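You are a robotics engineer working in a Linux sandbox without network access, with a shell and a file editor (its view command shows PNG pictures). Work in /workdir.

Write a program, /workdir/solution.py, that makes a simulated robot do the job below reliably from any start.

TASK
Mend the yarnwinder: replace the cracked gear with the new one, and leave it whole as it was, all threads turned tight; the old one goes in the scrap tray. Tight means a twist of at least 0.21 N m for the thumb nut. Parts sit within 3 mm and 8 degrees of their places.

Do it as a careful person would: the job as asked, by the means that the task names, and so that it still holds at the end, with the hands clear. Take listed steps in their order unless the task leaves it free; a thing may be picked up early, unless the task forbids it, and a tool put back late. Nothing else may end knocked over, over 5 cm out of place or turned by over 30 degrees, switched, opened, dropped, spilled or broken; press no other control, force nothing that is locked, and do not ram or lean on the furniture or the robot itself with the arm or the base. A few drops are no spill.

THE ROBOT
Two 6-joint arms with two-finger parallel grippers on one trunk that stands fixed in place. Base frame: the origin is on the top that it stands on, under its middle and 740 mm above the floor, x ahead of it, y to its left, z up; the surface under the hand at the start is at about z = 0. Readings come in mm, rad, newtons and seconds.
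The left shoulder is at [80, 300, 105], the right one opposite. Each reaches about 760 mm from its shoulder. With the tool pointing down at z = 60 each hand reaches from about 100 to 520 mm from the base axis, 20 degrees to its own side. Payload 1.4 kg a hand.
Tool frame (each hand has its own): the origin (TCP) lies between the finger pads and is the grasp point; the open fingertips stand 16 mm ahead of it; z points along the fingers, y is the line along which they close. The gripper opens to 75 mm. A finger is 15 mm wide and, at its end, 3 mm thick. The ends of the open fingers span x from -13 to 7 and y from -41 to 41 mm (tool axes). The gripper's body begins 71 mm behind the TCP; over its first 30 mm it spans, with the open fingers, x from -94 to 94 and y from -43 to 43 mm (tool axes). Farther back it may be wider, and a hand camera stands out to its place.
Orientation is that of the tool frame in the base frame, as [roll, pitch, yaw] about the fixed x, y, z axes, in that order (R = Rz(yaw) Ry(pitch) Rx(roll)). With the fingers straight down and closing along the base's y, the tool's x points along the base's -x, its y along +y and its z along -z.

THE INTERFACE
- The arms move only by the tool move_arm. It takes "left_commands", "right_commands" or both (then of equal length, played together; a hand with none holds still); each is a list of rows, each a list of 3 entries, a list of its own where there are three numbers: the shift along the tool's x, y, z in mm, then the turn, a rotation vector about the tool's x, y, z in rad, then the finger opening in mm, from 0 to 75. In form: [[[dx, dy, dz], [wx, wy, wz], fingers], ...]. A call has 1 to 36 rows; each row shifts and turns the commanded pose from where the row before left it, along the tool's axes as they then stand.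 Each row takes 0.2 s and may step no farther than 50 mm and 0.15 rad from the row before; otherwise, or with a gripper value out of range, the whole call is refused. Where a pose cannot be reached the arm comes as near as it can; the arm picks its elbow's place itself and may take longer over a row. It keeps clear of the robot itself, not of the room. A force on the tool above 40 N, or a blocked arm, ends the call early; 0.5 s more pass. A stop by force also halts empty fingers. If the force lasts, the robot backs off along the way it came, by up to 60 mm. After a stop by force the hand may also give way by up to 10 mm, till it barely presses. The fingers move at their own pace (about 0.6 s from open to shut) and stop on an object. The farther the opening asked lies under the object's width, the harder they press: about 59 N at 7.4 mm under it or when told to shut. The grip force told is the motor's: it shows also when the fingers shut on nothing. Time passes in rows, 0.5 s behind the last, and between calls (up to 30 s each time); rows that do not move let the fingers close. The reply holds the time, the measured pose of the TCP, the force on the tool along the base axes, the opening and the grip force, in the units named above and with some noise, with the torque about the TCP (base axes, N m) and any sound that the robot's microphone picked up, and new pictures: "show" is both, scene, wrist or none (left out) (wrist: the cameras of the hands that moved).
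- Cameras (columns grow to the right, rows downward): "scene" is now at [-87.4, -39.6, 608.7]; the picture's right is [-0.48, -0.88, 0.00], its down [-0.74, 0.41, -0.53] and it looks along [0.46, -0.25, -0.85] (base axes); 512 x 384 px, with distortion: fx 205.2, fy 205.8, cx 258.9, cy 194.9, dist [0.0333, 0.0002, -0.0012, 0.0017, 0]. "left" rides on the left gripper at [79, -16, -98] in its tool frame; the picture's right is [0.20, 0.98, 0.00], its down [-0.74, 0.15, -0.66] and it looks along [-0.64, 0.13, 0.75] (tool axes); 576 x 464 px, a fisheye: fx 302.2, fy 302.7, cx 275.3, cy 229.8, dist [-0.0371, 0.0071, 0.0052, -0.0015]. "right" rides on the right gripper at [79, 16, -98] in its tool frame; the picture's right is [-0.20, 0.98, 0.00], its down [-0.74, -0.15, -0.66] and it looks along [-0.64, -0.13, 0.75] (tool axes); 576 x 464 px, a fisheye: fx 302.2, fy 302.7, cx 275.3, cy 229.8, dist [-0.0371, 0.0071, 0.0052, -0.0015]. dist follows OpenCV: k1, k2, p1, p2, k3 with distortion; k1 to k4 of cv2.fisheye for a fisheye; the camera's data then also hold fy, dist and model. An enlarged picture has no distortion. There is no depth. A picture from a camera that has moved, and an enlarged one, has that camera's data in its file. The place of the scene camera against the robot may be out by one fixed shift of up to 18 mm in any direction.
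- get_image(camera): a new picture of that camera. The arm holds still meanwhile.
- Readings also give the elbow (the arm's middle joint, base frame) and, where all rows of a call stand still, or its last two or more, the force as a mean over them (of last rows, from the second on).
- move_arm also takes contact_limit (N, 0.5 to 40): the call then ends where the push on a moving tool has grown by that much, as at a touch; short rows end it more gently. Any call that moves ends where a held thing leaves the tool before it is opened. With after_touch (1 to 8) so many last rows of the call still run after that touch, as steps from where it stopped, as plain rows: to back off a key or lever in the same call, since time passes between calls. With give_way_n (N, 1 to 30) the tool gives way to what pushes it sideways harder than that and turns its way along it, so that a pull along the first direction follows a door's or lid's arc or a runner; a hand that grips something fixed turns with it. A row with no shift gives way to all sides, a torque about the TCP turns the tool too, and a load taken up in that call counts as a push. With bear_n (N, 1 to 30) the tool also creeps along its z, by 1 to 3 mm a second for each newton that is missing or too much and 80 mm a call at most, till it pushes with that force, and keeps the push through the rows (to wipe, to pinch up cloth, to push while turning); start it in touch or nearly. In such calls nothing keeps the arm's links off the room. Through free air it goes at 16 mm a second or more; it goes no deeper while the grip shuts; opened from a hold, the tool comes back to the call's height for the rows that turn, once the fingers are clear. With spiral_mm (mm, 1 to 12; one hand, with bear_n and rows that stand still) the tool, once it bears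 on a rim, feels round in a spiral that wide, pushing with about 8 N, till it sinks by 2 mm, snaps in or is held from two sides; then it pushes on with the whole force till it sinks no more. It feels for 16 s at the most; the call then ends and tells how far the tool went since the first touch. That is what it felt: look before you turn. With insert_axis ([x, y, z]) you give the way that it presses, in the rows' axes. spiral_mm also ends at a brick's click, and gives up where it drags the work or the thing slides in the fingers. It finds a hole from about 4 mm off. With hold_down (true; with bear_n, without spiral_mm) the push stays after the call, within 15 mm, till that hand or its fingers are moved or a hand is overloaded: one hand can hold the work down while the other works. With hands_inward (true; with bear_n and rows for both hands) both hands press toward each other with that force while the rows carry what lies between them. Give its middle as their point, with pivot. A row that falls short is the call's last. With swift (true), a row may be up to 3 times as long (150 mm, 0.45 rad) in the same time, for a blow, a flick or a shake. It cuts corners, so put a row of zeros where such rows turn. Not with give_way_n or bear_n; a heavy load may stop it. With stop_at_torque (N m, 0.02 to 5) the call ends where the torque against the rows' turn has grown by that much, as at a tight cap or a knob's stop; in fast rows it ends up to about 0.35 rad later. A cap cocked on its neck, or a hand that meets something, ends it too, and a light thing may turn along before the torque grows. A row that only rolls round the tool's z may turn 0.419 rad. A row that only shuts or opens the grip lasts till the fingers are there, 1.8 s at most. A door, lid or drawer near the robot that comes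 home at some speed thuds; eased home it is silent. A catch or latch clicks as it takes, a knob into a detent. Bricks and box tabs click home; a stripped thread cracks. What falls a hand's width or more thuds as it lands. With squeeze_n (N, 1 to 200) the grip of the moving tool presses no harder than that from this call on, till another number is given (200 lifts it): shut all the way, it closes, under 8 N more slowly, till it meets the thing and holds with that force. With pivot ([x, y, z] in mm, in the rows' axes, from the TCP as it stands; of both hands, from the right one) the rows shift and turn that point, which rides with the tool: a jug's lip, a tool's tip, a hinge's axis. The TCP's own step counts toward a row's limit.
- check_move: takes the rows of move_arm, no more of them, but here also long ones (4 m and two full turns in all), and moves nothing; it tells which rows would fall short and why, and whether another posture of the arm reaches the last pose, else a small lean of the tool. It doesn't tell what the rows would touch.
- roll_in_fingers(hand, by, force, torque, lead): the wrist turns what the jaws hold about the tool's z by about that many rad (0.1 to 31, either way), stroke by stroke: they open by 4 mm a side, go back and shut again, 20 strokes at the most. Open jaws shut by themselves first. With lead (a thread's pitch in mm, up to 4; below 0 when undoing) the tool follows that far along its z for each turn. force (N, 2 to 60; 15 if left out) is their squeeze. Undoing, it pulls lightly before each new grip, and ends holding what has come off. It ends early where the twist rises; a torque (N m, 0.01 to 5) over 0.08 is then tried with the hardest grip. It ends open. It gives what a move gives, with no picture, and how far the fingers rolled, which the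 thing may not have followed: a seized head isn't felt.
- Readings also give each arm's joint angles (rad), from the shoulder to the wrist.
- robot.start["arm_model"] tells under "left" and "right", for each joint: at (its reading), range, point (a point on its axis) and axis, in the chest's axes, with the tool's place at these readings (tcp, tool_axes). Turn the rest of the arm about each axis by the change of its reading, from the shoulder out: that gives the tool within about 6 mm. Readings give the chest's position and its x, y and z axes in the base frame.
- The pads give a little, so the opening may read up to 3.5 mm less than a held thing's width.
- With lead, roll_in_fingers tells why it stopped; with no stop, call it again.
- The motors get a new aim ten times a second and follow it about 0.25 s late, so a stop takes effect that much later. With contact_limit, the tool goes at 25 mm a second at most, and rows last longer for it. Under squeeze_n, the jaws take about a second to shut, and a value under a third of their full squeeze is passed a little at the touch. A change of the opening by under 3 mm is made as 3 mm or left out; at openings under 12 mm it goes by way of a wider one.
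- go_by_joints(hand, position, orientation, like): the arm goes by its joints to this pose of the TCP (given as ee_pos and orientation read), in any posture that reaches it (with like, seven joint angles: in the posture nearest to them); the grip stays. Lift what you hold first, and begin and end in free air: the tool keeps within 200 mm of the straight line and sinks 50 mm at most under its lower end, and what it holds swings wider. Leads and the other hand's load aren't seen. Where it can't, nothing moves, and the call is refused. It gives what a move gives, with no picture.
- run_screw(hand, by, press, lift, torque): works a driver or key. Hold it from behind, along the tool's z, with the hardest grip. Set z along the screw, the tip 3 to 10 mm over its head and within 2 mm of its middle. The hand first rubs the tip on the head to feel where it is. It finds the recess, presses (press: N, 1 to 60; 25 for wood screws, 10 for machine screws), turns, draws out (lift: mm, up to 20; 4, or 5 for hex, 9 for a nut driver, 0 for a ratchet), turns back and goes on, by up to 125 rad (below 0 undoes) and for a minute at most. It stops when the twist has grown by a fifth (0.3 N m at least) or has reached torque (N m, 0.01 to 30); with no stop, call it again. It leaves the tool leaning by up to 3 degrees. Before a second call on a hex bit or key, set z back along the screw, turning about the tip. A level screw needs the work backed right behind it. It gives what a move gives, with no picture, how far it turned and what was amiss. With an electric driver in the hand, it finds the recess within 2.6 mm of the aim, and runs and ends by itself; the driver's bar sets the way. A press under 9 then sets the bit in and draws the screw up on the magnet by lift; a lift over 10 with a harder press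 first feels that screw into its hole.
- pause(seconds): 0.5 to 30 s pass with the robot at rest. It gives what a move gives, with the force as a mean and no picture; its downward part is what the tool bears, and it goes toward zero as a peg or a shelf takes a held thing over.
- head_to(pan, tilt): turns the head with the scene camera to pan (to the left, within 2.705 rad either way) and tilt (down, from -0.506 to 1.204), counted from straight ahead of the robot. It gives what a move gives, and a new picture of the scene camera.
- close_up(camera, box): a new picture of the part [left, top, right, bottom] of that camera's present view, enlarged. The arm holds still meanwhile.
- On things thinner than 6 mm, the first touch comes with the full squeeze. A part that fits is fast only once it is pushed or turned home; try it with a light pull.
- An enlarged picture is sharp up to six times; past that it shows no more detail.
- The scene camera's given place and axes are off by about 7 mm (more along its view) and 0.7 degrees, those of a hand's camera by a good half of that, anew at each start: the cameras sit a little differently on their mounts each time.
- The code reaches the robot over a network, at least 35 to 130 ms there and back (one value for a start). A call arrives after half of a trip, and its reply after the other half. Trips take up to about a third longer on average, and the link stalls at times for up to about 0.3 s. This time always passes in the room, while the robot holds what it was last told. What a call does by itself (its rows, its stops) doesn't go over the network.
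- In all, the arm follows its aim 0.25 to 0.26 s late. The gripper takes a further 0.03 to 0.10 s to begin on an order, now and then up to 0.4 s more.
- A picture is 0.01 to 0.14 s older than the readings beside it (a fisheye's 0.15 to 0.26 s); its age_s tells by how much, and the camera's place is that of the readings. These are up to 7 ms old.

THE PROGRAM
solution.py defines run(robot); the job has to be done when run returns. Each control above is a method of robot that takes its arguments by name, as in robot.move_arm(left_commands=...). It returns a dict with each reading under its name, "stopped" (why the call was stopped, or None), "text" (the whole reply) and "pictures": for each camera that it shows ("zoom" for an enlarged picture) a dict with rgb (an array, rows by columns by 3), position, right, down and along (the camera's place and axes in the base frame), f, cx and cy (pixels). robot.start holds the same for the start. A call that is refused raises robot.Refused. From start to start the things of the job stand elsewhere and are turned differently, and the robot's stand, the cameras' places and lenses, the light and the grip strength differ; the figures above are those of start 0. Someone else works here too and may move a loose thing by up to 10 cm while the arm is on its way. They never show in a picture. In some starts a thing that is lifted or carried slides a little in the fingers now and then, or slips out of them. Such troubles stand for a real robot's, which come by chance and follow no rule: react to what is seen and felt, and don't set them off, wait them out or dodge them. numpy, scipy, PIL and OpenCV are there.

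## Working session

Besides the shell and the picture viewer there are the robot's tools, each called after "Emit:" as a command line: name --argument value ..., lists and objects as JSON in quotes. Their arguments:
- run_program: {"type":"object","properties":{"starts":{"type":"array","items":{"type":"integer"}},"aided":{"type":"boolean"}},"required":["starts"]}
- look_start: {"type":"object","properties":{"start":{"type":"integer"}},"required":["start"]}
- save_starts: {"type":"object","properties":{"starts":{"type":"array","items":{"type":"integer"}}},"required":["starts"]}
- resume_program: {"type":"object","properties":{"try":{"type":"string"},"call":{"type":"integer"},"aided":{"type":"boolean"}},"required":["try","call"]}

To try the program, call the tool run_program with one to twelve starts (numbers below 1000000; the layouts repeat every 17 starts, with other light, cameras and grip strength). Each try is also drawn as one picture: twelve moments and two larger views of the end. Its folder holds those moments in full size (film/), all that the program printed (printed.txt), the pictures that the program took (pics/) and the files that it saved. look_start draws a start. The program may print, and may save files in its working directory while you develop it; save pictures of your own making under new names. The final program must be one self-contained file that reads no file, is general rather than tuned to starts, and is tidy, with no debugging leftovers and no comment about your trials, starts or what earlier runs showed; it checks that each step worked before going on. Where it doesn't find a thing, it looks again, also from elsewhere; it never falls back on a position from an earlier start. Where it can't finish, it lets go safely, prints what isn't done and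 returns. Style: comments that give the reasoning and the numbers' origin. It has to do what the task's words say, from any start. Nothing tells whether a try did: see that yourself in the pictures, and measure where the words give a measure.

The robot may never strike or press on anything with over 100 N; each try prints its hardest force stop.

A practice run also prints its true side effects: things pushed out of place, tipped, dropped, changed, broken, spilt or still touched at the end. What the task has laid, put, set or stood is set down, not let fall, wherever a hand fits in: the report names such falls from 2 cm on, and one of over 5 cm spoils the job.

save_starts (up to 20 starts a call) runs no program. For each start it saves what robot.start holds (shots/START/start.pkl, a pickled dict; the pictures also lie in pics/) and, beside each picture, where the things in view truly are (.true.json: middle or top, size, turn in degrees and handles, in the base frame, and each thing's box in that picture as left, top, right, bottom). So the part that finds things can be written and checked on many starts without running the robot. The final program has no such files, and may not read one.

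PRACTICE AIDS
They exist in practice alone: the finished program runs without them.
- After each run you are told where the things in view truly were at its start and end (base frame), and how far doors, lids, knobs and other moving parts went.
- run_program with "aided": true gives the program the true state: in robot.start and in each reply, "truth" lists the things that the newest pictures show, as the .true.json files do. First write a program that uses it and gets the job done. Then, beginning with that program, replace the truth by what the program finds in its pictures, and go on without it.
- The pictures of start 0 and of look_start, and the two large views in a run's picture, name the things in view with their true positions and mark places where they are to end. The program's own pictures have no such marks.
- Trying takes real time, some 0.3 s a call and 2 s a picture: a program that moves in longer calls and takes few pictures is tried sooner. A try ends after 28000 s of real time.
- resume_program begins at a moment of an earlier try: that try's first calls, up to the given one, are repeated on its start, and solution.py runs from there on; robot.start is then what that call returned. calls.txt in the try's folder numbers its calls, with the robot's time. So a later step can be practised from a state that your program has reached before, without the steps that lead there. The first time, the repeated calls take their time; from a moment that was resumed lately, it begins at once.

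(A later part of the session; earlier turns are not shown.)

```bash
cd /workdir; cat src/f_find.py src/f_plan.py
```

```text
# ---------------------------------------------------------------- finding things whose place is not known

# The part of the table that the arms can work on.
TABLE = np.array([(x, y, 0) for x in range(-30, 700, 7) for y in range(-700, 701, 7)], float)
# The leaflet's print in squares of 15 mm: "#" is inked, "." is bare.
PRINT = [
    ".############ ..............",
    ".              .............",
    ". ..... .... # ....## ....# ",
    "..# ........................",
    ".#####   .#......#.. ####...",
    ".. ########  .. ## . #####. ",
    "..... . #####..############ ",
    ". ....  .. ##  . # ##     # ",
    ". .... #.... # ....## ....# ",
    ". ##.... .................. ",
    ". #### .###  ... #.....  ...",
    ".##### .#####..###... ## ...",
    "... ## ... ## .#####  #### .",
    "  .... ......    ######     ",
    "......#..## .#..............",
    "....#....##### ...#########.",
    ". ### ..########..#########.",
    ". ####.... ##### .#########.",
    "... ## ..... ###..         .",
    "............................",]


def standing(points, yaws=(0.0,)):
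    """Upright poses at all these points, in all these directions."""
    poses = np.repeat([upright(yaw=yaw) for yaw in yaws], len(points), 0)
    poses[:, :3, 3] = np.tile(points, (len(yaws), 1))
    return poses


def thinned(points, spacing):
    return points[((points - TABLE[0]) % spacing == 0).all(1)]


def peaks(poses, score, count, apart=25.0):
    """The best few poses that are not all alike."""
    chosen = []
    for k in np.argsort(-score)[:400]:
        if len(chosen) < count and all(Arm.length(poses[k], poses[j]) > apart for j in chosen):
            chosen.append(k)
    return chosen


def from_above(group, x, y):
    """The topmost points of a group of (shape, pose) over these places, and their materials."""
    rays = unit(np.c_[x.ravel(), y.ravel(), np.full(x.size, -1e5)])
    depth, material, _ = cast([(shape, raised(T, -1e5)) for shape, T in group], rays)
    return np.c_[x.ravel(), y.ravel(), np.maximum(0, 1e5 + rays[:, 2] * depth)], material


def lowered(poses, points, group):
    """Lowers poses till one of the points that go with them meets the table or a group of (shape, pose)."""
    P = points @ poses[:, :3, :3].transpose(0, 2, 1) + poses[:, None, :3, 3]
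    low, high = P.min((0, 1))[:2], P.max((0, 1))[:2]
    x, y = np.mgrid[low[0]:high[0] + 4:4, low[1]:high[1] + 4:4]
    ground = from_above(group, x, y)[0][:, 2].reshape(x.shape)
    i, j = np.moveaxis(((P[..., :2] - low) / 4).round().astype(int), -1, 0)
    poses[:, 2, 3] += (ground[i, j] - P[..., 2]).max(1)
    return poses


def top_view(group):
    """Points on a group of (shape, pose) as seen from above, their materials, and a ring round it on the table."""
    corners = np.vstack([carry(T, shape.corners) for shape, T in group])
    low, high = corners.min(0), corners.max(0)
    step = np.sqrt(np.prod((high - low)[:2] + 24) / 220)
    x, y = np.meshgrid(*(np.arange(a - 12, b + 12 + step, step) for a, b in zip(low[:2], high[:2])))
    points, material = from_above(group, x, y)
    hit = material > 0
    beside = np.linalg.norm(points[:, None, :2] - points[hit, :2], axis=2).min(1)
    return points[hit], material[hit], points[(beside > 6) & (beside < 8 + 1.5 * step)]


class Eye:
    """What a camera shows now. camera is its true pose; known lists (shape, pose) of what may hide things."""

    def __init__(self, robot, name, picture, camera, known):
        self.robot, self.name, self.picture, self.camera = robot, name, picture, camera
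        self.known, self.maps = self.in_view(known), {}
        pixels = np.moveaxis(np.mgrid[2:picture.size[0]:4, 2:picture.size[1]:4], 0, -1)
        rays = picture.rays(pixels.reshape(-1, 2))
        self.depth = cast(self.known, rays)[0].reshape(pixels.shape[:2])
        # Colours are taken against the bare table's.
        down = rays @ camera[:3, :3].T
        ground = camera[:3, 3] - down * camera[2, 3] / np.minimum(down[:, 2:], -1e-3)
        bare = ((ground > TABLE.min(0) - UP) & (ground < TABLE.max(0) + UP)).all(1) & np.isinf(self.depth).ravel()
        self.tone = np.log(picture.rgb + DARK) @ HUE_AXES.T
        tones = self.tone[pixels[..., 1], pixels[..., 0]].reshape(-1, 3)[bare & picture.shows(rays) | ~bare.any()]
        self.tone -= np.median(tones[tones[:, 2] >= np.percentile(tones[:, 2], 30)], axis=0)

    def in_view(self, group):
        return [(shape, inv(self.camera) @ T) for shape, T in group]

    def likeness(self, material):
        """For each pixel, from 0 to 1. The cameras show colours 0.65 to 1.15 times as deep as COLOURS."""
        if material not in self.maps:
            *hue, brightness = TONES[material] - TONES[0]
            depth = np.clip(self.tone[..., :2] @ hue / max(np.dot(hue, hue), 1e-6), 0.65, 1.15)
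            off = np.linalg.norm(self.tone[..., :2] - depth[..., None] * hue, axis=2)
            # Grain blurs the hue of dark things, and shading that of deep colours.
            off /= 0.022 * np.exp(-brightness / 0.6) + 0.09 * np.hypot(*hue)
            self.maps[material] = np.exp(-0.5 * off ** 2 - 0.5 * ((self.tone[..., 2] - brightness) / 0.16) ** 2)
        return self.maps[material]

    def sample(self, image, poses, points):
        """For each pose: an image's values at points that go with the pose; hidden ones count nothing."""
        values = []
        for T in np.array_split(inv(self.camera) @ poses, 1 + len(poses) // 4000):
            P = points @ T[:, :3, :3].transpose(0, 2, 1) + T[:, None, :3, 3]
            px = np.clip(self.picture.project(P), -1, 1e4).round().astype(int)
            u, v = np.moveaxis(np.clip(px, 0, self.picture.size - 1), -1, 0)
            seen = (px[..., 0] == u) & (px[..., 1] == v) & (P[..., 2] > 0)
            values.append(image[v, u] * (seen & (self.depth[u // 4, v // 4] > np.linalg.norm(P, axis=2) - 15)))
        return np.concatenate(values)

    def colour_match(self, group, poses):
        """For each pose of the group: how far its colours show there, and not round it."""
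        points, material, ring = top_view(group)
        kinds, counts = np.unique(material, return_counts=True)
        maps = [self.likeness(kind) for kind in kinds]
        inside = [self.sample(image, poses, points[material == kind]).mean(1) for kind, image in zip(kinds, maps)]
        # The thing hides its ring at table height on the far side, and at its own height on the near side.
        outside = np.minimum(*(self.sample(maps[counts.argmax()], poses, ring + z * UP) for z in (0, np.median(points[:, 2]))))
        return np.sqrt(counts) @ inside / np.sqrt(counts).sum() - 0.6 * outside.mean(1)

    def tinged(self, shape, points):
        """The 250 places on the table over which most of the shape's main colour shows."""
        cloud = np.array(list(np.ndindex(3, 3, 3))) * 10 + (-10, -10, 5)
        return points[np.argsort(-self.sample(self.likeness(shape.material[0]), standing(points), cloud).sum(1))[:250]]

    def shows_in_place(self, thing):
        """Whether some of the thing's place is in view, and shows its colours."""
        group, poses = [(thing.shape, np.eye(4))], thing.pose[None]
        share = self.sample(np.ones(self.tone.shape[:2]), poses, top_view(group)[0]).mean()
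        return share > 0.15 and self.colour_match(group, poses)[0] > 0.3 * share

    def fit(self, group, T, doubt, hiding=()):
        """Fits the group near pose T. Gives the share of its outline that was found, and its pose."""
        group, hiding = ([(shape, T @ U) for shape, U in things] for things in (group, hiding))
        corners = np.vstack([carry(U, shape.corners) for shape, U in self.in_view(group)])
        pictures = [self.picture, snap(self.robot, self.name, self.picture.box_round(corners, 15, 45, 180))]
        fit = Fit(pictures, self.in_view(group), self.known + self.in_view(hiding), inv(self.camera) @ T, doubt)
        fit.search().refine()
        # The thing has to lie in the picture, with more than half of its outline in plain view.
        bare = Fit(pictures[:1], fit.group, [], fit.about, doubt)
        shown, whole = (sum(line.weight.sum() for line, _ in f.outlines(self.picture, 200)) for f in (fit, bare))
        plain = fit.length > 15 and shown > 0.55 * whole and self.picture.shows(corners).mean() > 0.85
        return fit.quality * plain, T @ pose(fit.step[:3], fit.step[3:])

    def find_winder(self, group, hiding):
        """The green cone tells where it stands; the plate and the crank tell which way."""
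        cone = next(T for shape, T in group if shape is CONE)
        poses = standing(TABLE + cone[2, 3] * UP)
        places = poses[peaks(poses, self.colour_match([(CONE, np.eye(4))], poses), 3, 60)]
        poses = standing(places[:, :3, 3], np.arange(0, 360, 4) * DEG) @ inv(cone)
        for T in poses[peaks(poses, self.colour_match(group, poses), 3, 60)]:
            quality, T = self.fit(group, T, spread(14, (1, 1, 4)), hiding)
            if quality > 0.65:
                return T

    def find_leaflet(self):
        """The sheet is as pale as the table, so it is told by its print, which is darkest in blue light."""
        blue = cv2.GaussianBlur(np.log(self.picture.rgb[..., 2] + DARK), (0, 0), 0.7)
        ink = cv2.GaussianBlur(np.minimum(1, 2 * cv2.morphologyEx(blue, cv2.MORPH_BLACKHAT, np.ones((15, 15)))), (0, 0), 1.2)
        marks = np.array([list(row) for row in PRINT])
        dark, bare = (carry(LEAN, [(0, 202.5 - 15 * j, 292.5 - 15 * i) for i, j in np.argwhere(marks == m)]) for m in "#.")

        def best(poses, thinning, count):
            score = self.sample(ink, poses, dark[::thinning]).mean(1) - self.sample(ink, poses, bare[::2 * thinning - 1]).mean(1)
            return [(score[k], poses[k]) for k in peaks(poses, score, count)]

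        coarse = standing(thinned(TABLE[TABLE[:, 0] > 150], 14), np.arange(-60, 61, 6) * DEG)
        fine = standing([(x, y, 0) for x in range(-18, 19, 3) for y in range(-18, 19, 3)], np.arange(-8, 9) * DEG)
        score, T = max((best(T @ fine, 1, 1)[0] for _, T in best(coarse, 3, 4)), key=lambda pair: pair[0])
        return T @ LEAN if score > 0.33 else None

    def find(self, shape, guesses, hiding, flat):
        """The pose of a thing, or None. Each guess gives ways to lie that look alike, and upright poses to try them in.
        What is not known to lie flat on the table may be some 8 degrees from the nearest guess."""
        # A hand's camera is less sure of where the table lies than the head's.
        doubt = spread((8, 8, 1), (0.7, 0.7, 6)) if self.name == "scene" else spread((8, 8, 4), (1.5, 1.5, 6))
        found = []
        for rests, poses in guesses:
            score = self.colour_match([(shape, rests[0])], poses)
            found += [(score[k], poses[k], rest) for k in peaks(poses, score, 3 if flat else 1, 40) if score[k] > 0.25
                      for rest in rests]
        least, best = shape.plain + 0.05, None
        for score, T, rest in sorted(found, key=lambda f: -f[0])[:6 if flat else 9]:
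            if least < (0.88 if flat else 0.97):
                quality, T = self.fit([(shape, rest)], T, doubt if flat else spread((6, 6, 3), 6),
                                      [(other, inv(T) @ U) for other, U in hiding])
                # Most things land on their foot, so any other way to lie has to fit better.
                quality -= 0.04 * (tilt_of(T @ rest) > 8 * DEG)
                if quality > least and (tilt_of(T) < 6 * DEG and abs(T[2, 3]) < 12 if flat else tilt_of(T) < 20 * DEG):
                    least, best = quality, (level(T) if flat else T) @ rest
        return best


# ---------------------------------------------------------------- keeping clear

AMPLE = 30.0  # more room than this makes no difference
YAWS = np.arange(-180, 180, 10) * DEG


class Trouble(Exception):
    """A step went wrong; the text says how."""


class Blocked(Trouble):
    """No way was found, and nothing has moved."""


class Thing:
    def __init__(self, name, shape, T):
        self.name, self.shape, self.pose = name, shape, T
        self.lost, self.doubt = False, None  # doubt: the covariance that the last look left


def clearance(poses, points, things, ample=AMPLE):
    """For each tool pose: the least distance from points that ride with the tool to the things."""
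    P = points @ poses[:, :3, :3].transpose(0, 2, 1) + poses[:, None, :3, 3]
    room = np.full(len(poses), ample)
    x, y, z = np.moveaxis(P, -1, 0)
    for thing in things:
        corners = carry(thing.pose, thing.shape.corners)
        low, high = corners.min(0) - ample, corners.max(0) + ample
        near = np.nonzero((z < high[2]) & (x > low[0]) & (x < high[0]) & (y > low[1]) & (y < high[1]))
        np.minimum.at(room, near[0], thing.shape.distance(carry(inv(thing.pose), P[near])))
    return room


def lowest(poses, points):
    return (poses[:, 2, :3] @ points.T).min(1) + poses[:, 2, 3]


def route(arm, goal, things, points, count):
    """Corner poses of a clear way to the goal: the shortest of a lazily checked road map, with a fine for
    tight places. A held part only turns about the vertical on the way. None if `count` poses give no way."""
    start, steady, rng = arm.tool, bool(arm.held), np.random.default_rng(count)
    ends = np.array([start, goal])
    errors = [gap(start, arm.read), gap(goal, arm.reading_for(goal))]

    def judge(poses):
        """Room to the things and the table, and the joints' room (rad)."""
        apart = np.linalg.norm(poses[:, None, :3, 3] - ends[:, :3, 3], axis=2) + 1e-6
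        joints = arm.chain.solve(nudged_all(poses, -(apart[:, ::-1] / apart.sum(1, keepdims=True)) @ errors))[1]
        return np.minimum(clearance(poses, points, things), lowest(poses, points)), joints

    climb = goal[2, 3] - start[2, 3]
    nodes = [raised(T, max(0, up) + height) for T, up in zip(ends, (climb, -climb)) for height in (1, 10, 25, 50, 90)]
    nodes += [raised(T, 20) for T in ends] + [T @ inv(arm.hold) for T in (arm.held.trail if steady else ())]
    foot = arm.chain.point[0]
    polar = np.array([(arm.bearing(p), np.hypot(*(p - foot)[:2])) for p in ends[:, :3, 3]])
    turn = np.diff(wrap(hand_yaw(ends) - polar[:, 0]) + polar[:, 0])[0]
    for k in range(count):
        # The other poses are strewn ever wider: about the arc that the arm would swing along, and about ways
        # that do the shifts and the turn one after another.
        T, width = ends[k % 2], k / count
        if k % 4 < 2:
            bearing, reach = polar[0] + (rng.random() ** 2 * (1 - 2 * (k % 2)) % 1) * (polar[1] - polar[0])
            p = carry(upright(*foot, bearing), (reach, 0, 0)) + rng.normal(0, 15 + 90 * width, 3)
            swing = wrap(arm.bearing(p) - arm.bearing(T[:3, 3])) + rng.normal(0, 0.5 * width)
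        else:
            shares = np.clip(rng.uniform(-0.7, 1.7, 4), 0, 1)
            p = start[:3, 3] + shares[:3] * (goal - start)[:3, 3] + rng.normal(0, 40 + 90 * width, 3) * (rng.random(3) < 0.5)
            swing = (shares[3] - k % 2) * turn
        p[2] = rng.uniform(ends[:, 2, 3].max() if k % 8 > 3 else ends[:, 2, 3].min(), max(230 - 70 * steady, ends[:, 2, 3].max() + 20))
        lean = pose(turn=(0, 0 if steady else -rng.uniform(0, 30) * DEG, 0))
        nodes.append(upright(*p, swing) @ pose(-T[:3, 3]) @ T @ lean)
    room, joints = judge(np.array(nodes))
    nodes = np.concatenate([ends, np.array(nodes)[(room > 10) & (joints > 0.05)]])
    room, joints = judge(ends)
    least_room, least_joints = min(6, room.min() - 1.5), min(0.02, joints.min() - 0.01)

    flat = np.c_[nodes[:, :3, 3], 70 * nodes[:, :3, :3].reshape(-1, 9)]
    length = np.linalg.norm(flat[:, None] - flat, axis=2)
    cost, checked = 1.4 * length + 60, np.zeros(length.shape, bool)
    for left in range(count + 30, -1, -1):
        # In the last round, only ways that are known to be clear are left.
        total, before = dijkstra(np.where(checked | (left > 0), cost, np.inf), indices=1, return_predecessors=True)
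        if np.isinf(total[0]):
            return None
        path = [0]
        while path[-1] != 1:
            path.append(before[path[-1]])
        fresh = [(a, b) for a, b in zip(path, path[1:]) if not checked[a, b]]
        if not fresh:
            return list(nodes[path[1:]])
        for a, b in fresh:
            shares = np.linspace(0, 1, int(length[a, b] / 8) + 2)
            room, joints = judge(nudged_all(nodes[a], np.outer(shares, gap(nodes[b], nodes[a]))))
            fine = 12 * (np.maximum(0, 1 - room / 22) ** 2).mean()
            clear = room.min() > least_room and joints.min() > least_joints
            cost[a, b] = cost[b, a] = length[a, b] * (1 + fine) + 60 if clear else np.inf
            checked[a, b] = checked[b, a] = True
```

```bash
cd /workdir; cat src/g_bench.py
```

```text
# ---------------------------------------------------------------- what stands where

FULL_TURN = 2 * np.pi
LEANS = np.array([0, 10, 20, 30, 40]) * DEG
TOOTH = {NUT: FULL_TURN / 16, OLD_GEAR: FULL_TURN / 24, NEW_GEAR: FULL_TURN / 24, DOUBLE: FULL_TURN / 20}
# Where else a fallen part can be taken, as (x, z, width): across something round, and by the faces of its wheel.
KNOBS = {OLD_GEAR: [(0, 44, 24)], NEW_GEAR: [(0, 44, 24)], DOUBLE: [(0, 5, 33)], CONE: [(0, 58, 32.5)], CRANK: [(-40.3, 26, 15.8)]}
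RIMS = {OLD_GEAR: (23, 5, 10), NEW_GEAR: (23, 5, 10), DOUBLE: (21, 17, 10), CONE: (25, 1.7, 3.4)}
HEAD_TURNS = [(-0.5, 1.0), (0.1, 1.0), (0.7, 1.0), (-1.1, 1.0), (0.0, 0.6)]


class Lost(Trouble):
    """A thing is not in the fingers, or not where it was."""

    def __init__(self, thing, text):
        super().__init__("the %s %s" % (thing.name, text))
        thing.lost = True


class Part(Thing):
    """A part of the winder. The fingertips take it `low` above its foot, across `width`. It meets the winder
    when its foot is down at `entry`. A part that is not round belongs on its seat one way only."""

    def __init__(self, name, shape, seat, width, low, entry, squeeze=22):
        super().__init__(name, shape, seat)
        self.seat, self.low, self.entry = seat, low, entry
        self.handle = self.usual = (0, low, width)  # where it is being taken, as (x, z, width)
        self.squeeze, self.seated, self.scrapped, self.spot = squeeze, True, False, None
        self.trail = []  # poses that it has been carried through, which help to find the way back
        self.round = shape not in (BAR, CRANK)
        self.small = shape in (CAP, NUT)  # from afar, these look much the same from either end
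        self.fallen = False  # whether it has not been seen close up since it was lost

    @property
    def width(self):
        return self.handle[2]

    @property
    def wide(self):
        """The opening for taking it."""
        return self.width + (11 if self.shape is NUT else 16)

    def grasp(self, yaw, lean=0.0):
        """The tool's pose in the part's frame. A leaning fingertip's corner hangs lower; coming from the side or
        from below, the fingertips have to reach past the part's middle."""
        height = self.low + 5.8 * abs(np.sin(lean)) + 9 * max(0, -np.cos(lean))
        return hand_pose((0, 0, height), yaw, lean) @ pose((2.5 * (self.shape is NUT), 0, 4 * (abs(np.sin(lean)) > 0.7)))

    def grasps(self, leans=LEANS):
        # The bar is taken across; turned by more than 30 degrees, a finger would come down on the crank's arm.
        yaws = {BAR: YAWS[9::18], CRANK: YAWS[np.abs(np.sin(YAWS)) < 0.51]}.get(self.shape, YAWS)
        return self.roomy([self.grasp(yaw, lean) for lean in leans for yaw in yaws])

    def roomy(self, grasps):
        """Those of the grasps in which the open hand is clear of the part itself."""
        grasps, points = np.array(grasps), hand_skin(self.wide)
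        return grasps[clearance(grasps, points[points[:, 2] < 5], [Thing("", self.shape, np.eye(4))]) > 3]

    def handles(self):
        """Makes each place where the fallen part can be taken its handle in turn, and gives the grasps there."""
        leans = np.arange(-180, 180, 10) * DEG
        self.handle = self.usual
        yield self.grasps(leans)
        for x, z, width in KNOBS.get(self.shape, ()):
            self.handle = x, z, width
            yield self.roomy([hand_pose((x, 0, z), yaw, lean) @ pose((0, 0, 4)) for lean in leans for yaw in YAWS])
        if self.shape in RIMS:
            x, z, _ = self.handle = RIMS[self.shape]
            yield self.roomy([upright(yaw=yaw) @ pose((x, 0, z), (0, 90 * DEG, 0)) @ hand_pose((0, 0, 0), side * 90 * DEG)
                              for yaw in YAWS for side in (1, -1)])
        self.handle = self.usual

    def tumbles(self):
        """Ways to lie after a short fall, in sets that look alike; about the vertical they may be turned any way."""
        if self.shape is BAR:
            turns = [(0, 0), (6, 0), (-6, 0), (15, 0), (-15, 0), (0, 20), (0, -20), (0, 45), (0, -45), (0, 90)]
        elif self.round:
            turns = [(tilt, 0) for tilt in ((0, 20, 45, 90) if self.small else (0, 14, 28, 42, 70, 100, 120, 140, 160))]
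        else:
            turns = [(0, 0), (20, 0), (-20, 0), (0, 20), (0, -20), (0, 45), (0, -45), (0, -140)]
            turns += [(side * tilt, 0) for side in (1, -1) for tilt in (45, 80, 100)]
        rests = [pose(turn=np.array([*turn, 0]) * DEG) @ pose((0, 0, -self.shape.height / 2)) for turn in turns]
        return [[rest, self.upended(rest)][:1 + self.small] for rest in rests]

    def upended(self, T):
        return T @ pose((0, 0, self.shape.height), (np.pi, 0, 0))

    def at_rest(self, T):
        """T, set level if it is as good as standing on the table."""
        return level(T) if T[2, 3] < 4 and tilt_of(T) < (2 if self.shape is BAR else 7) * DEG else T

    def alike(self, T):
        """The poses that are as good as T."""
        return np.array([T @ upright(yaw=a * DEG) for a in range(0, 360, 30 if self.round else 360)])

    def fills(self, opening):
        return 0.6 * self.width - 1 < opening < self.width + 5

    def over_seat(self, T):
        return np.linalg.norm((T - self.seat)[:2, 3]) < 12 and tilt_of(T) < 20 * DEG

    def rise(self, T):
        """How far the part has to rise from T to be clear."""
        return max(5, self.entry + 9 - T[2, 3]) if self.over_seat(T) else np.clip(100 - T[2, 3], 15, 40)


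class Bench:
    """Keeps track of all things. Its frame is the base frame, shifted so that the winder stands where the head's
    camera first shows it; every camera is then set right by the winder."""

    def __init__(self, robot):
        self.robot = robot
        self.arms = [Arm(robot, side) for side in ("right", "left")]
        self.fixed = [Thing("stand", STAND, np.eye(4))]
        self.parts, self.tray, self.leaflet = {}, None, None
        self.head_read, self.head_error = np.eye(4), np.eye(4)

    def lay_out(self, W):
        """Sets up the whole winder at W. The parts are listed in the order in which they come off."""
        self.base = Thing("winder", BASE, W)
        self.pinion = Thing("cone pinion", PINION, W @ upright(0, PINION_Y, 20))
        self.fixed[1:] = [self.base, self.pinion]
        for name, shape, y, z, *handling in (
                ("yarn cone", CONE, PINION_Y, 70, 37, 25, 84),
                ("axle cap", CAP, GEAR_Y, 85, 22, 2.5, 94, 45),
                ("crank", CRANK, GEAR_Y, 70, 30, 2, 94),
                ("left nut", NUT, STUD_Y, 66.8, 29.5, 5, 86),
                ("right nut", NUT, -STUD_Y, 66.8, 29.5, 5, 86),
                ("bridge bar", BAR, 0, 56, 42, 2, 94, 30),
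                ("double gear", DOUBLE, 0, 20, 19.6, 24, 72),
                ("cracked gear", OLD_GEAR, GEAR_Y, 20, 24, 28, 94)):
            self.parts[name] = Part(name, shape, W @ upright(0, y, z), *handling)

    def things(self, *but):
        """All that stands about."""
        but += tuple(arm.held for arm in self.arms)
        return [t for t in self.fixed + [self.tray] + list(self.parts.values()) if t and t not in but]

    def other(self, arm):
        return self.arms[arm is self.arms[0]]

    def loose(self):
        """What stands free on the table."""
        return [t for t in self.things(*self.fixed) if t.pose[2, 3] < 2 and not t.lost]

    def seated(self, *shapes):
        return [p for p in self.parts.values() if p.seated and p.shape in shapes]

    # ------------------------------------------------------------ looking at things whose place is known

    def calibrate(self, arm):
        """Finds where the camera sits on the hand, from the fingers."""
        if not arm.calibrated:
            pictures, hand = [arm.picture(), arm.picture([150, 110, 400, 330])], arm.hand_shapes()
            fit = Fit(pictures, hand[:2], hand[2:], inv(arm.mount), spread(3.5, 0.2)).search().refine()
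            if fit.quality > 0.6:
                arm.mount, arm.calibrated = arm.mount @ inv(fit.motion()), True
        return arm.calibrated

    def view(self, arm, things):
        """Things as (shape, pose in the frame of the hand's camera)."""
        if arm.held:
            arm.held.pose = arm.tool @ arm.hold
        camera = inv(arm.tool @ arm.mount)
        return [(t.shape, camera @ t.pose) for t in things]

    def cover(self, arm, but):
        """All that may hide something from the hand's camera."""
        things = [t for t in self.things() + [arm.held] if t and t not in but and t.shape is not STAND and not t.lost]
        return self.view(arm, things) + arm.hand_shapes()

    def pictures(self, arm, thing=None):
        """A picture from the hand, and an enlarged one of the thing."""
        pictures = [arm.picture()]
        if thing:
            (shape, T), = self.view(arm, [thing])
            pictures.append(arm.picture(pictures[0].box_round(carry(T, shape.corners), 25, 70, 140)))
        return pictures

    def sight(self, arm, pictures):
        """Learns from the winder, if it shows, where the hand truly is."""
        tool, doubt = arm.tool, arm.drift.doubt(arm.q, arm.travel)
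        if arm.held and arm.held.shape is BAR and arm.held.over_seat(tool @ arm.hold):
            return False  # the bar hides all but one edge, which would mislead
        group = [self.base] + (self.seated(BAR) if arm.drift.seen else self.seated(BAR, NUT, CONE, CAP))
        camera = inv(tool @ arm.mount)
        fit = Fit(pictures, self.view(arm, group), self.cover(arm, group), camera @ pose(tool[:3, 3]), 2 * doubt + spread(0.7, 0.2))
        fit.search().refine()
        if fit.quality < 0.6 or fit.length < 50 or fit.surprise() > 5:
            return False
        # The drift is told what the edges alone say; few edges leave some directions wide open.
        noise = np.linalg.inv(fit.information + np.linalg.inv(spread(300, 60)))
        error = gap(inv(fit.motion() @ camera) @ inv(arm.mount), arm.read)
        arm.drift.add(arm.q, arm.travel, error - (noise @ fit.pull - fit.step), noise)
        return True

    def locate(self, arm, pictures, thing, doubt):
        """Fits a thing's pose to the pictures; doubt is about its foot, in its own axes or, held, in the tool's.
        Gives the share of its outline that was found, or 0 if that is too little."""
        group = self.view(arm, [thing])
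        about = arm.tool @ pose((0, 0, 10)) if arm.held is thing else thing.pose
        if thing.shape in TOOTH:
            axis = about[:3, :3].T @ thing.pose[:3, 2]
            lever = np.r_[np.cross(axis, about[:3, :3].T @ (about - thing.pose)[:3, 3]), axis]
            doubt = doubt + np.outer(lever, lever) * (TOOTH[thing.shape] / 3) ** 2
        fit = Fit(pictures, group, self.cover(arm, [thing]), inv(arm.tool @ arm.mount) @ about, doubt).search().refine()
        found = fit.quality > thing.shape.plain and fit.length > 12
        if found:
            thing.pose = about @ pose(fit.step[:3], fit.step[3:]) @ inv(about) @ thing.pose
            thing.doubt = np.linalg.inv(fit.information + np.linalg.inv(doubt))
            if arm.held is thing:
                arm.hold = inv(arm.tool) @ thing.pose
        return fit.quality * found

    def look(self, arm, thing=None, doubt=None, close=False):
        """Whether the hand's camera shows the thing, or with none given the winder."""
        pictures = self.pictures(arm, thing if close else None)
        sighted = self.sight(arm, pictures)
        return self.locate(arm, pictures, thing, doubt) if thing else sighted

    def check_hold(self, arm):
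        part = arm.held
        if part and ("left the tool" in arm.reply["text"] or not part.fills(arm.width)):
            part.pose, arm.held = arm.tool @ arm.hold, None
            raise Lost(part, "slipped out of the fingers")

    def look_at_held(self, arm, close=True):
        """Whether the part shows in the fingers. It can only have slid along them or tipped between them."""
        self.check_hold(arm)
        pictures, hold = self.pictures(arm, arm.held if close else None), arm.hold
        self.sight(arm, pictures)
        if self.locate(arm, pictures, arm.held, spread((1, 0.7, 1), (1, 2, 1.5))):
            return True
        for tip in (0, 30, -30, 60, -60, 90, -90):
            arm.hold = pose((0, 0, 10), (0, tip * DEG, 0)) @ pose((0, 0, -10)) @ hold
            if self.locate(arm, pictures, arm.held, spread((4, 1, 5), (2, 14, 4))):
                return True
        arm.hold = hold
        return False

    def need_held(self, arm):
        if not self.look_at_held(arm):
            raise Trouble("the %s does not show in the fingers as it should" % arm.held.name)

    # ------------------------------------------------------------ searching with the cameras where they are

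    def steadfast(self):
        """What cannot have been moved, as (shape, pose)."""
        return [(t.shape, t.pose) for t in self.things(*self.loose()) if t.shape is not STAND and not t.lost]

    def head_eye(self):
        picture = snap(self.robot, "scene")
        if Arm.length(picture.read, self.head_read) > 2:
            # The head has turned, and its error with it.
            group = [self.base] + self.seated(BAR, CONE)
            eye = Eye(self.robot, "scene", picture, picture.read @ self.head_error, [])
            quality, W = eye.fit(relative(group, self.base.pose), self.base.pose, spread(10, 0.8),
                                 relative(self.things(*group), self.base.pose))
            if quality > 0.6:
                self.head_error = inv(picture.read) @ self.base.pose @ inv(W) @ eye.camera
            self.head_read = picture.read
        hiding = self.steadfast() + [arm.limbs() for arm in self.arms] + [(STAND, np.eye(4))]
        hiding += [(arm.held.shape, arm.tool @ arm.hold) for arm in self.arms if arm.held]
        return Eye(self.robot, "scene", picture, picture.read @ self.head_error, hiding)

    def hand_eye(self, arm):
        picture = arm.picture()
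        self.sight(arm, [picture])
        camera = arm.tool @ arm.mount
        hiding = [(shape, camera @ T) for shape, T in arm.hand_shapes() + self.view(arm, [arm.held] if arm.held else [])]
        hiding += self.steadfast() + [self.other(arm).limbs(), (STAND, np.eye(4))]
        return Eye(self.robot, arm.side, picture, camera, hiding)

    def spot_thing(self, eye, thing, reach=np.inf, flat=True):
        """Looks for a thing within reach of where it was: flat on the free table, or else lying anyhow on anything."""
        points = TABLE[np.linalg.norm((TABLE - thing.pose[:3, 3])[:, :2], axis=1) < reach]
        points = thinned(points, 14 if thing.shape in (TRAY, BAR) else 7)
        # Neither a fall nor a shove turns the long bar far.
        yaws = yaw_of(thing.pose) + np.array(range(-30, 31, 6) if thing.shape is BAR else range(0, 360, 15 if flat else 30)) * DEG
        if flat:
            points = points[clearance(standing(points), np.array([2 * UP]), self.things(thing)) > 6]
            # The tray is nearly square, so it is tried both ways.
            rests = [np.eye(4), upright(yaw=90 * DEG)] if thing.shape is TRAY else [np.eye(4)]
            guesses = [(rests, standing(points, yaws[:{TRAY: 6, BAR: None, CRANK: None}.get(thing.shape, 1)]))]
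        else:
            points = eye.tinged(thing.shape, points)
            below = [(t.shape, t.pose) for t in self.things(thing) if t.shape not in (STAND, LEAFLET) and not t.lost]
            guesses = [(rests, lowered(standing(points, yaws), carry(rests[0], thing.shape.skin), below))
                       for rests in thing.tumbles()]
        T = eye.find(thing.shape, guesses, [(t.shape, t.pose) for t in self.loose() if t is not thing], flat)
        if T is not None:
            thing.pose = T
        return T is not None

    def review(self, eye):
        """Whether a loose thing has been moved; that may be by up to 100 mm. What is hidden is taken to have stayed."""
        moved = False
        for thing in self.loose():
            before = thing.pose
            if not eye.shows_in_place(thing) and self.spot_thing(eye, thing, 125):
                if np.linalg.norm((thing.pose - before)[:2, 3]) > 15:
                    moved = True
                else:
                    thing.pose = before
        return moved

    def find_winder(self):
        self.lay_out(np.eye(4))
        group = [self.base] + self.seated(BAR, NUT, CONE, CAP, CRANK)
        for turn in [None] + HEAD_TURNS:
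            if turn:
                self.robot.head_to(pan=turn[0], tilt=turn[1])
            picture = snap(self.robot, "scene")
            eye = Eye(self.robot, "scene", picture, picture.read, [])
            W = eye.find_winder(relative(group, np.eye(4)), relative(self.things(*group), np.eye(4)))
            if W is not None:
                self.lay_out(level(W))
                self.head_read, self.head_error = picture.read, inv(picture.read) @ level(W) @ inv(W) @ picture.read
                return
        self.parts.clear()
        raise Trouble("the yarnwinder is nowhere to be seen")

    def find_leaflet(self):
        if not self.leaflet and (T := self.head_eye().find_leaflet()) is not None:
            self.leaflet = Thing("leaflet", LEAFLET, T)
            self.fixed.append(self.leaflet)
        return bool(self.leaflet)


def relative(things, T):
    """Things as (shape, pose in the frame T); the robot's stand is left out, as the head's camera sits on it."""
    return [(t.shape, inv(T) @ t.pose) for t in things if t.shape is not STAND]
```

```bash
cd /workdir; cat src/h_move.py
```

```text
# ---------------------------------------------------------------- carrying parts

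class Mover(Bench):
    """Plans grasps and places, and carries parts from one place to another."""

    def rate(self, arm, opening, tools, rise, things):
        """How good each tool pose is for taking or leaving a part and rising from there; below 0 is no use."""
        rating = np.full(len(tools), -1.0)
        swing = np.abs(wrap(hand_yaw(tools) - arm.bearing(tools[0, :3, 3])))
        i = np.flatnonzero(swing < 115 * DEG)
        if len(i):
            error = arm.drift.error(arm.chain.solve(tools[swing.argmin()])[0][0], np.inf)
            joints = arm.chain.solve(nudged_all(np.r_[tools[i], raised(tools[i], rise)], -error))[1].reshape(2, -1).min(0)
            i, joints = i[joints > 0.04], joints[joints > 0.04]
        if len(i):
            points = hand_skin(opening)
            # The fingertips are placed more exactly than the rest of the hand, and may come nearer.
            room = np.minimum.reduce([clearance(tools[i], points[points[:, 2] < 0], things) - 2,
                                      clearance(tools[i], points[points[:, 2] >= 0], things) + 5, lowest(tools[i], BODY) - 5])
            lean = np.arccos(np.clip(-tools[i, 2, 2], -1, 1))
            value = 15 + np.minimum(room, 16) + 60 * np.minimum(joints, 0.2) - 3 * swing[i] - 8 * np.abs(lean - 10 * DEG)
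            for T in arm.misses:
                value *= [0.4 if Arm.length(tool, T) < 45 else 1 for tool in tools[i]]
            rating[i] = np.where((room > 3) & (lowest(tools[i], points) > -2), value, -1)
        return rating

    def best_place(self, arm, part, grasp, places, things):
        """The rating of the best of some poses to leave the part in, and that pose."""
        rating = self.rate(arm, part.wide, places @ grasp, part.rise(places[0]), things)
        return rating.max(), places[rating.argmax()]

    def best_grasp(self, arm, part, start, places, things):
        """The rating of the best grasp for bringing the part from start into one of some poses, and that grasp."""
        grasps = part.grasps()
        first = self.rate(arm, part.wide, start @ grasps, part.rise(start), things)
        best, tried = (-1.0, None), []
        for k in np.argsort(-first):
            if first[k] <= max(0, best[0] + 0.5):
                break
            # Where the part may end turned any way, only the lean tells the grasps apart.
            if len(places) == 1 or round(grasps[k][2, 2], 3) not in tried:
                value = min(first[k], self.best_place(arm, part, grasps[k], places, things)[0])
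                tried.append(round(grasps[k][2, 2], 3))
                best = max(best, (value, grasps[k]), key=lambda pair: pair[0])
        return best

    def best_arm(self, part, start, places):
        """The arm and the grasp for such a move, or None; the arm that is at work already is preferred."""
        plans = [(*self.best_grasp(arm, part, start, places, self.things(part)), arm) for arm in self.arms]
        plans = [(value - 2 * arm.parked, arm, grasp) for value, grasp, arm in plans if value > 0]
        return max(plans, key=lambda plan: plan[0])[1:] if plans else None

    def spots(self, arm, part, things):
        """Free places on the table that the arm may reach, the handiest first, with their cost."""
        grid = np.array([(x, y, 0) for x in range(80, 440, 12) for y in range(-600, 601, 12)], float)
        reach = np.linalg.norm((grid - arm.chain.point[0])[:, :2], axis=1)
        turns = np.zeros(1) if part.round else np.arange(-90, 91, 22.5) * DEG
        places = standing(grid[(reach > 160) & (reach < 480)], turns + yaw_of(part.seat))
        room = clearance(places, part.shape.footprint, things, 40.0)
        # Behind the winder, things are hard to see and to reach.
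        behind = np.maximum(0, carry(inv(self.base.pose), places[:, :3, 3])[:, 0])
        cost = (np.linalg.norm((places - part.seat)[:, :2, 3], axis=1) + 2 * behind - 4 * room
                + 40 * np.repeat(np.abs(turns), len(places) // len(turns))) / 40
        chosen = []
        for k in np.argsort(cost):
            if room[k] > 18 and all(Arm.length(places[k], T) > 28 for T in chosen):
                chosen.append(places[k])
                yield cost[k], part.alike(places[k])

    def taken(self, part, *but):
        """All that stands about, and the parts that have a place kept for them as if they stood there."""
        return self.things(part, *but) + [Thing(p.name, p.shape, p.spot) for p in self.parts.values()
                                          if p is not part and p.spot is not None and p.seated]

    def plan_aside(self, part, onward=None, gone=()):
        """The arm, the grasp and the place on the table for a part; from there a hand can take it onward."""
        best, things = (-np.inf,), self.taken(part, *gone)
        for arm in self.arms:
            most = self.best_grasp(arm, part, part.pose, part.pose[None], things)[0]
            for count, (cost, places) in enumerate(self.spots(arm, part, things) if most > 0 else ()):
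                cost += 2 * arm.parked
                if most - cost < best[0] + 4 or count > 60:
                    break
                value, grasp = self.best_grasp(arm, part, part.pose, places, things)
                if value > 0 and value - cost > best[0] and (onward is None or self.best_arm(part, places[0], onward)):
                    best = value - cost, arm, grasp, places
        if len(best) == 1:
            raise Trouble("no hand can take the %s to a free place" % part.name)
        return best[1:]

    # ------------------------------------------------------------ moving through the air

    def travel(self, arm, goal, parking=False):
        """The arms only keep clear of each other by stopping, so the other one is parked first."""
        if not self.other(arm).parked and not parking:
            self.park(self.other(arm))
        points = hand_skin(arm.held.width if arm.held else arm.opening)
        if arm.held:
            points = np.vstack([points, carry(arm.hold, arm.held.shape.skin)])
        for count in (90, 400, 900):
            if way := route(arm, goal, self.things(), points, count):
                arm.parked = parking
                if arm.held:
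                    arm.held.trail += [T @ arm.hold for T in way[:-1]]
                return self.steer(arm, way)
        arm.misses.append(goal)
        raise Blocked("there is no clear way for the %s hand" % arm.side)

    def steer(self, arm, poses, pace=30.0, **options):
        arrived = arm.go(poses, pace, **options)
        self.check_hold(arm)
        if not arrived:
            arm.parked = False
            arm.misses.append(poses[-1])
            raise Trouble("the %s arm did not get there: %s" % (arm.side, arm.reply["stopped"] or "out of reach"))

    def park(self, arm):
        out = 50 * DEG * np.sign(arm.chain.point[0][1])
        point = arm.chain.point[0] * (1, 1, 0) + (220 * np.cos(out), 220 * np.sin(out), 140)
        self.travel(arm, hand_pose(point, out, 10 * DEG), parking=True)

    def watch(self, arm, point, side=0.0):
        """Brings the hand's camera where it sees a point clear of the fingers, from so far round to one side."""
        choices = [(d, turn, lean) for d in (230, 280, 340, 420) for turn in np.arange(-60, 61, 20) * DEG for lean in LEANS]
        # The fingers fill the picture from its middle down; the point is put 14 degrees above that.
        tools = np.array([hand_pose((0, 0, 0), arm.bearing(point) + side + turn, lean) for _, turn, lean in choices])
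        for T, (distance, _, _) in zip(tools, choices):
            T[:3, 3] += point - carry(T @ arm.mount, distance * unit(np.array([0, -0.25, 1])))
        points = hand_skin(75)
        good = ((arm.chain.solve([arm.reading_for(T) for T in tools])[1] > 0.1) & (lowest(tools, points) > 105)
                & (clearance(tools, points, self.things()) >= AMPLE))
        if good.any():
            cost = [abs(distance - 280) / 60 + abs(turn) + lean for distance, turn, lean in choices]
            arm.opening = arm.opening if arm.held else 75
            self.travel(arm, tools[np.where(good, cost, np.inf).argmin()])
        return good.any()

    def watcher(self, point, side=0.0):
        """Has the nearer hand watch the point, else the other; gives that arm, or None."""
        arms = sorted(self.arms, key=lambda arm: np.linalg.norm(point - arm.chain.point[0]) + 60 * arm.parked)
        return next((arm for arm in arms if self.watch(arm, point, side)), None)

    def inspect(self, thing, doubt, side=0.0):
        """Whether a hand's camera, brought there for the purpose, shows the thing."""
        arm = self.watcher(carry(thing.pose, thing.shape.corners).mean(0), side)
        return bool(arm) and self.look(arm, thing, doubt, close=True)

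    def eyes(self, near):
        """Ever more laborious looks over the table, beginning near a point."""
        yield self.head_eye()
        for arm in sorted(self.arms, key=lambda arm: np.linalg.norm(near - arm.tool[:3, 3])):
            yield self.hand_eye(arm)
        for arm in self.arms:
            if not arm.parked and not arm.held:
                self.park(arm)
                yield self.head_eye()
                yield self.hand_eye(arm)
        for pan, tilt in HEAD_TURNS + HEAD_TURNS[:1]:
            self.robot.head_to(pan=pan, tilt=tilt)
            yield self.head_eye()
        points = [np.array([x, y, 0.0]) for x in (180, 420) for y in range(-550, 551, 220)]
        for point in sorted(points, key=lambda point: np.linalg.norm(point - near)):
            if arm := self.watcher(point):
                yield self.hand_eye(arm)

    def hunt(self, thing):
        if not any(self.spot_thing(eye, thing) for eye in self.eyes(thing.pose[:3, 3])):
            raise Trouble("the %s is nowhere to be seen" % thing.name)
        thing.lost = False

    def check_table(self, arm):
        """Before the hand goes down to the table: someone may have moved a thing while it was on its way."""
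        if self.review(self.head_eye()) or self.review(self.hand_eye(arm)):
            raise Trouble("something has been moved")

    # ------------------------------------------------------------ taking and leaving

    def reach_for(self, arm, part, grasp):
        """Brings the open fingers round the part, going by what the hand's camera shows."""
        arm.opening = 75
        before = part.pose
        # A part that lies tilted may overhang its handle, so the hand comes in along its fingers.
        tilted = tilt_of(before) > 20 * DEG
        way = -(before @ grasp)[:3, 2] if tilted else UP
        distance = 35 if tilted else max(part.rise(before), part.shape.height - part.low + 8)
        self.travel(arm, pose(distance * way) @ before @ grasp)
        turn = 0 if part.round else 3
        doubt = (spread(0.5, (0.3, 0.3, turn)) if part.seated else
                 spread((5, 5, 2), (0.7, 0.7, turn)) if part in self.loose() else spread(3, (3, 3, turn)))

        def goal(doubt, close):
            # A part on its seat is where the winder is, even if it does not show well.
            if not any(self.look(arm, part, doubt, close) or part.seated for _ in range(2)):
                raise Lost(part, "is not where it was")
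            # Finding a gear's teeth elsewhere is no reason to turn the hand.
            return part.pose @ upright(yaw=part.round * yaw_of(inv(part.pose) @ before)) @ grasp

        tool = goal(doubt, False)
        arm.opening = part.wide
        self.steer(arm, [pose((20 if tilted else 14) * way) @ tool], 15)
        if part.small and part.fallen:
            self.tell_ends(arm, part)
        tool = goal(doubt / 4, True)
        self.steer(arm, [tool], 8)
        arm.settle(tool, 1.0, 3)

    def tell_ends(self, arm, part):
        """Makes sure, from right beside it, which way up a small part lies."""
        pictures, fits = self.pictures(arm, part), []
        for part.pose in (part.pose, part.upended(part.pose)):
            fits.append((self.locate(arm, pictures, part, spread((1.5, 1.5, 3), 2)), part.pose))
        turned, part.fallen = int(fits[1][0] > fits[0][0]), False
        part.pose = fits[turned][1]
        if turned:
            part.pose = part.at_rest(part.pose)
            raise Trouble("the %s lies the other way up" % part.name)

    def close_on(self, arm, part):
        arm.grip(0, squeeze_n=part.squeeze)
        arm.held, arm.hold = part, inv(arm.tool) @ part.pose
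        # The fingers centre it.
        arm.hold[1, 3] -= carry(arm.hold, (0 if part.round else part.handle[0], 0, part.handle[1]))[1]
        if not part.fills(arm.width):
            arm.held = None
            arm.misses.append(arm.tool)
            raise Lost(part, "is not between the fingers")

    def lift(self, arm):
        part = arm.held
        part.seated = False
        arm.shift([0, 0, part.rise(arm.tool @ arm.hold) + 2], 6)
        self.look_at_held(arm)

    def pick(self, arm, part, grasp):
        self.reach_for(arm, part, grasp)
        self.close_on(arm, part)
        self.lift(arm)

    def fetch(self, part, places):
        """Gives the arm that then holds the part and can bring it into one of these poses. Where no arm reaches
        both ends, the part changes hands by way of the table."""
        plan = self.best_arm(part, part.pose, places)
        if not plan:
            arm, grasp, halfway = self.plan_aside(part, onward=places)
            self.pick(arm, part, grasp)
            self.set_down(arm, halfway)
            plan = self.best_arm(part, part.pose, places)
        if not plan:
            raise Trouble("no hand can bring the %s to its place" % part.name)
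        self.pick(plan[0], part, plan[1])
        return plan[0]

    def bring(self, arm, places, height):
        """Carries the held part to a height over the best of some poses, and gives that pose."""
        value, place = self.best_place(arm, arm.held, inv(arm.hold), places, self.things())
        if value < 0:
            raise Trouble("the %s cannot be brought to its place as it is held" % arm.held.name)
        self.travel(arm, raised(place @ inv(arm.hold), height))
        return place

    def put_down(self, arm, place, floor=0.0):
        """Lowers the held part till it touches, and sees that it stands."""
        part = arm.held
        height = 7 if self.look_at_held(arm, close=False) else 35
        self.steer(arm, [raised(place @ inv(arm.hold), height)], 10)
        arm.shift([0, 0, -height - 11], 2, rest=0, contact_limit=5)
        self.check_hold(arm)
        self.let_go(arm)
        part.pose = level(part.pose, floor)
        if tilt_of(place) > 15 * DEG:
            raise Lost(part, "could not be stood up in one go")
        if not self.look(arm, part, spread((2, 2, 1.5), (0.5, 0.5, 0 if part.round else 3))):
            raise Lost(part, "did not stay where it was set")
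        part.pose = level(part.pose, floor)

    def set_down(self, arm, places):
        place = self.bring(arm, places, 40)
        self.check_table(arm)
        self.put_down(arm, place)

    def free_places(self, arm):
        """Sets of poses to leave the held part in, the best first. If it lies so askew in the fingers that the hand
        cannot stand it up, it is left as nearly upright as may be, to tip onto its foot."""
        part, grasp = arm.held, inv(arm.hold)
        spots = [spot for _, spot in zip(range(40), self.spots(arm, part, self.taken(part)))]
        # The turn that would bring the fingers to point straight down.
        upending = np.cross(grasp[:3, 2], -UP)
        for tilt in np.arange(0, np.arccos(-grasp[2, 2]) + 1e-6, 9 * DEG):
            rest = pose(turn=tilt * unit(upending))
            rest = raised(rest, -carry(rest, part.shape.corners)[:, 2].min())
            rated = [(self.best_place(arm, part, grasp, places @ rest, self.taken(part))[0], cost, places @ rest)
                     for cost, places in spots]
            yield from (places for value, cost, places in sorted(rated, key=lambda r: r[1] - r[0]) if value > 0)

    def set_aside(self, arm):
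        """Sets the held part on the best free place that there is a way to."""
        part = arm.held
        for _, places in zip(range(4), self.free_places(arm)):
            try:
                return self.set_down(arm, places)
            except Blocked:
                pass
        raise Trouble("there is no place to set the %s down" % part.name)

    def pick_up_fallen(self, part):
        """Takes a part that lies askew as nearly from its top as a hand can, and stands it on the table."""
        plans = []
        for grasps in part.handles():
            grasps = grasps[(part.pose @ grasps)[:, 2, 2] < -np.cos(55 * DEG)]
            for arm in self.arms if len(grasps) else ():
                rating = self.rate(arm, part.wide, part.pose @ grasps, part.rise(part.pose), self.things(part))
                askew = np.maximum(np.arccos(-grasps[:, 2, 2]), 20 * DEG)
                value = np.minimum(rating, 25) + rating / 100 - 25 * askew + 3 * (part.handle == part.usual)
                plans += [(value[k], arm, part.handle, grasps[k]) for k in np.flatnonzero(rating > 0)]
        if not plans:
            return self.drag(part)
        _, arm, part.handle, grasp = max(plans, key=lambda plan: plan[0])
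        self.pick(arm, part, grasp)
        self.set_aside(arm)

    def drag(self, part):
        """Presses the shut fingertips on a part that no hand can take, and draws it toward the open table."""
        things = self.things(part)
        steps = np.array([carry(upright(yaw=yaw), (40, 0, 0)) for yaw in YAWS])
        room = sum(clearance(standing(share * steps) @ part.pose, part.shape.skin, things, 80.0) for share in (0.3, 1))
        step = steps[room.argmax()]
        tops = top_view([(part.shape, part.pose)])[0]
        top = tops[np.linalg.norm(tops - tops.mean(0), axis=1).argmin()]
        tools, plans = np.array([hand_pose(top, yaw, lean) for yaw in YAWS for lean in LEANS[:3]]), []
        for arm in self.arms:
            rating = np.minimum(*(self.rate(arm, 0, T @ tools, 35, things) for T in (np.eye(4), pose(step))))
            plans.append((rating.max(), arm, tools[rating.argmax()]))
        value, arm, tool = max(plans, key=lambda plan: plan[0])
        if value < 0:
            raise Trouble("no hand can reach the %s where it lies" % part.name)
        self.travel(arm, raised(tool, 35))
        before = part.pose
        self.look(arm, part, spread(3, 2))
        arm.grip(0, squeeze_n=10)
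        self.steer(arm, [raised(part.pose @ inv(before) @ tool, 6)], 10)
        arm.shift([0, 0, -18], 2, rest=0, contact_limit=5)
        # The soft arm lags by about 2 mm for each newton of drag, so the press is kept light.
        arm.bear(4, [arm.offset(share * step) for share in eased(10)], rest=4)
        self.rise(arm, 40)
        part.pose = pose(step) @ part.pose
        raise Lost(part, "had to be drawn into the open")

    def let_go(self, arm):
        part, arm.held = arm.held, None
        part.pose = arm.tool @ arm.hold
        arm.grip(part.wide)
        part.handle = part.usual
        if tilt_of(part.pose) > 15 * DEG:
            # It may have tipped onto a finger.
            arm.go([arm.tool @ pose((0, 0, -25))], 5)
        self.rise(arm, min(40, part.shape.height - part.low + 15))
        arm.opening = 75

    @staticmethod
    def rise(arm, height):
        """Raises the hand by a height, or as far as its wrist lets it."""
        steps = np.arange(5, height + 5, 5)
        joints = arm.chain.solve([raised(arm.read, step) for step in np.r_[0, steps]])[1]
        steps = steps[joints[1:] > min(0.01, joints[0])]
        if len(steps):
            arm.go([raised(arm.tool, steps[-1])], 10)
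```

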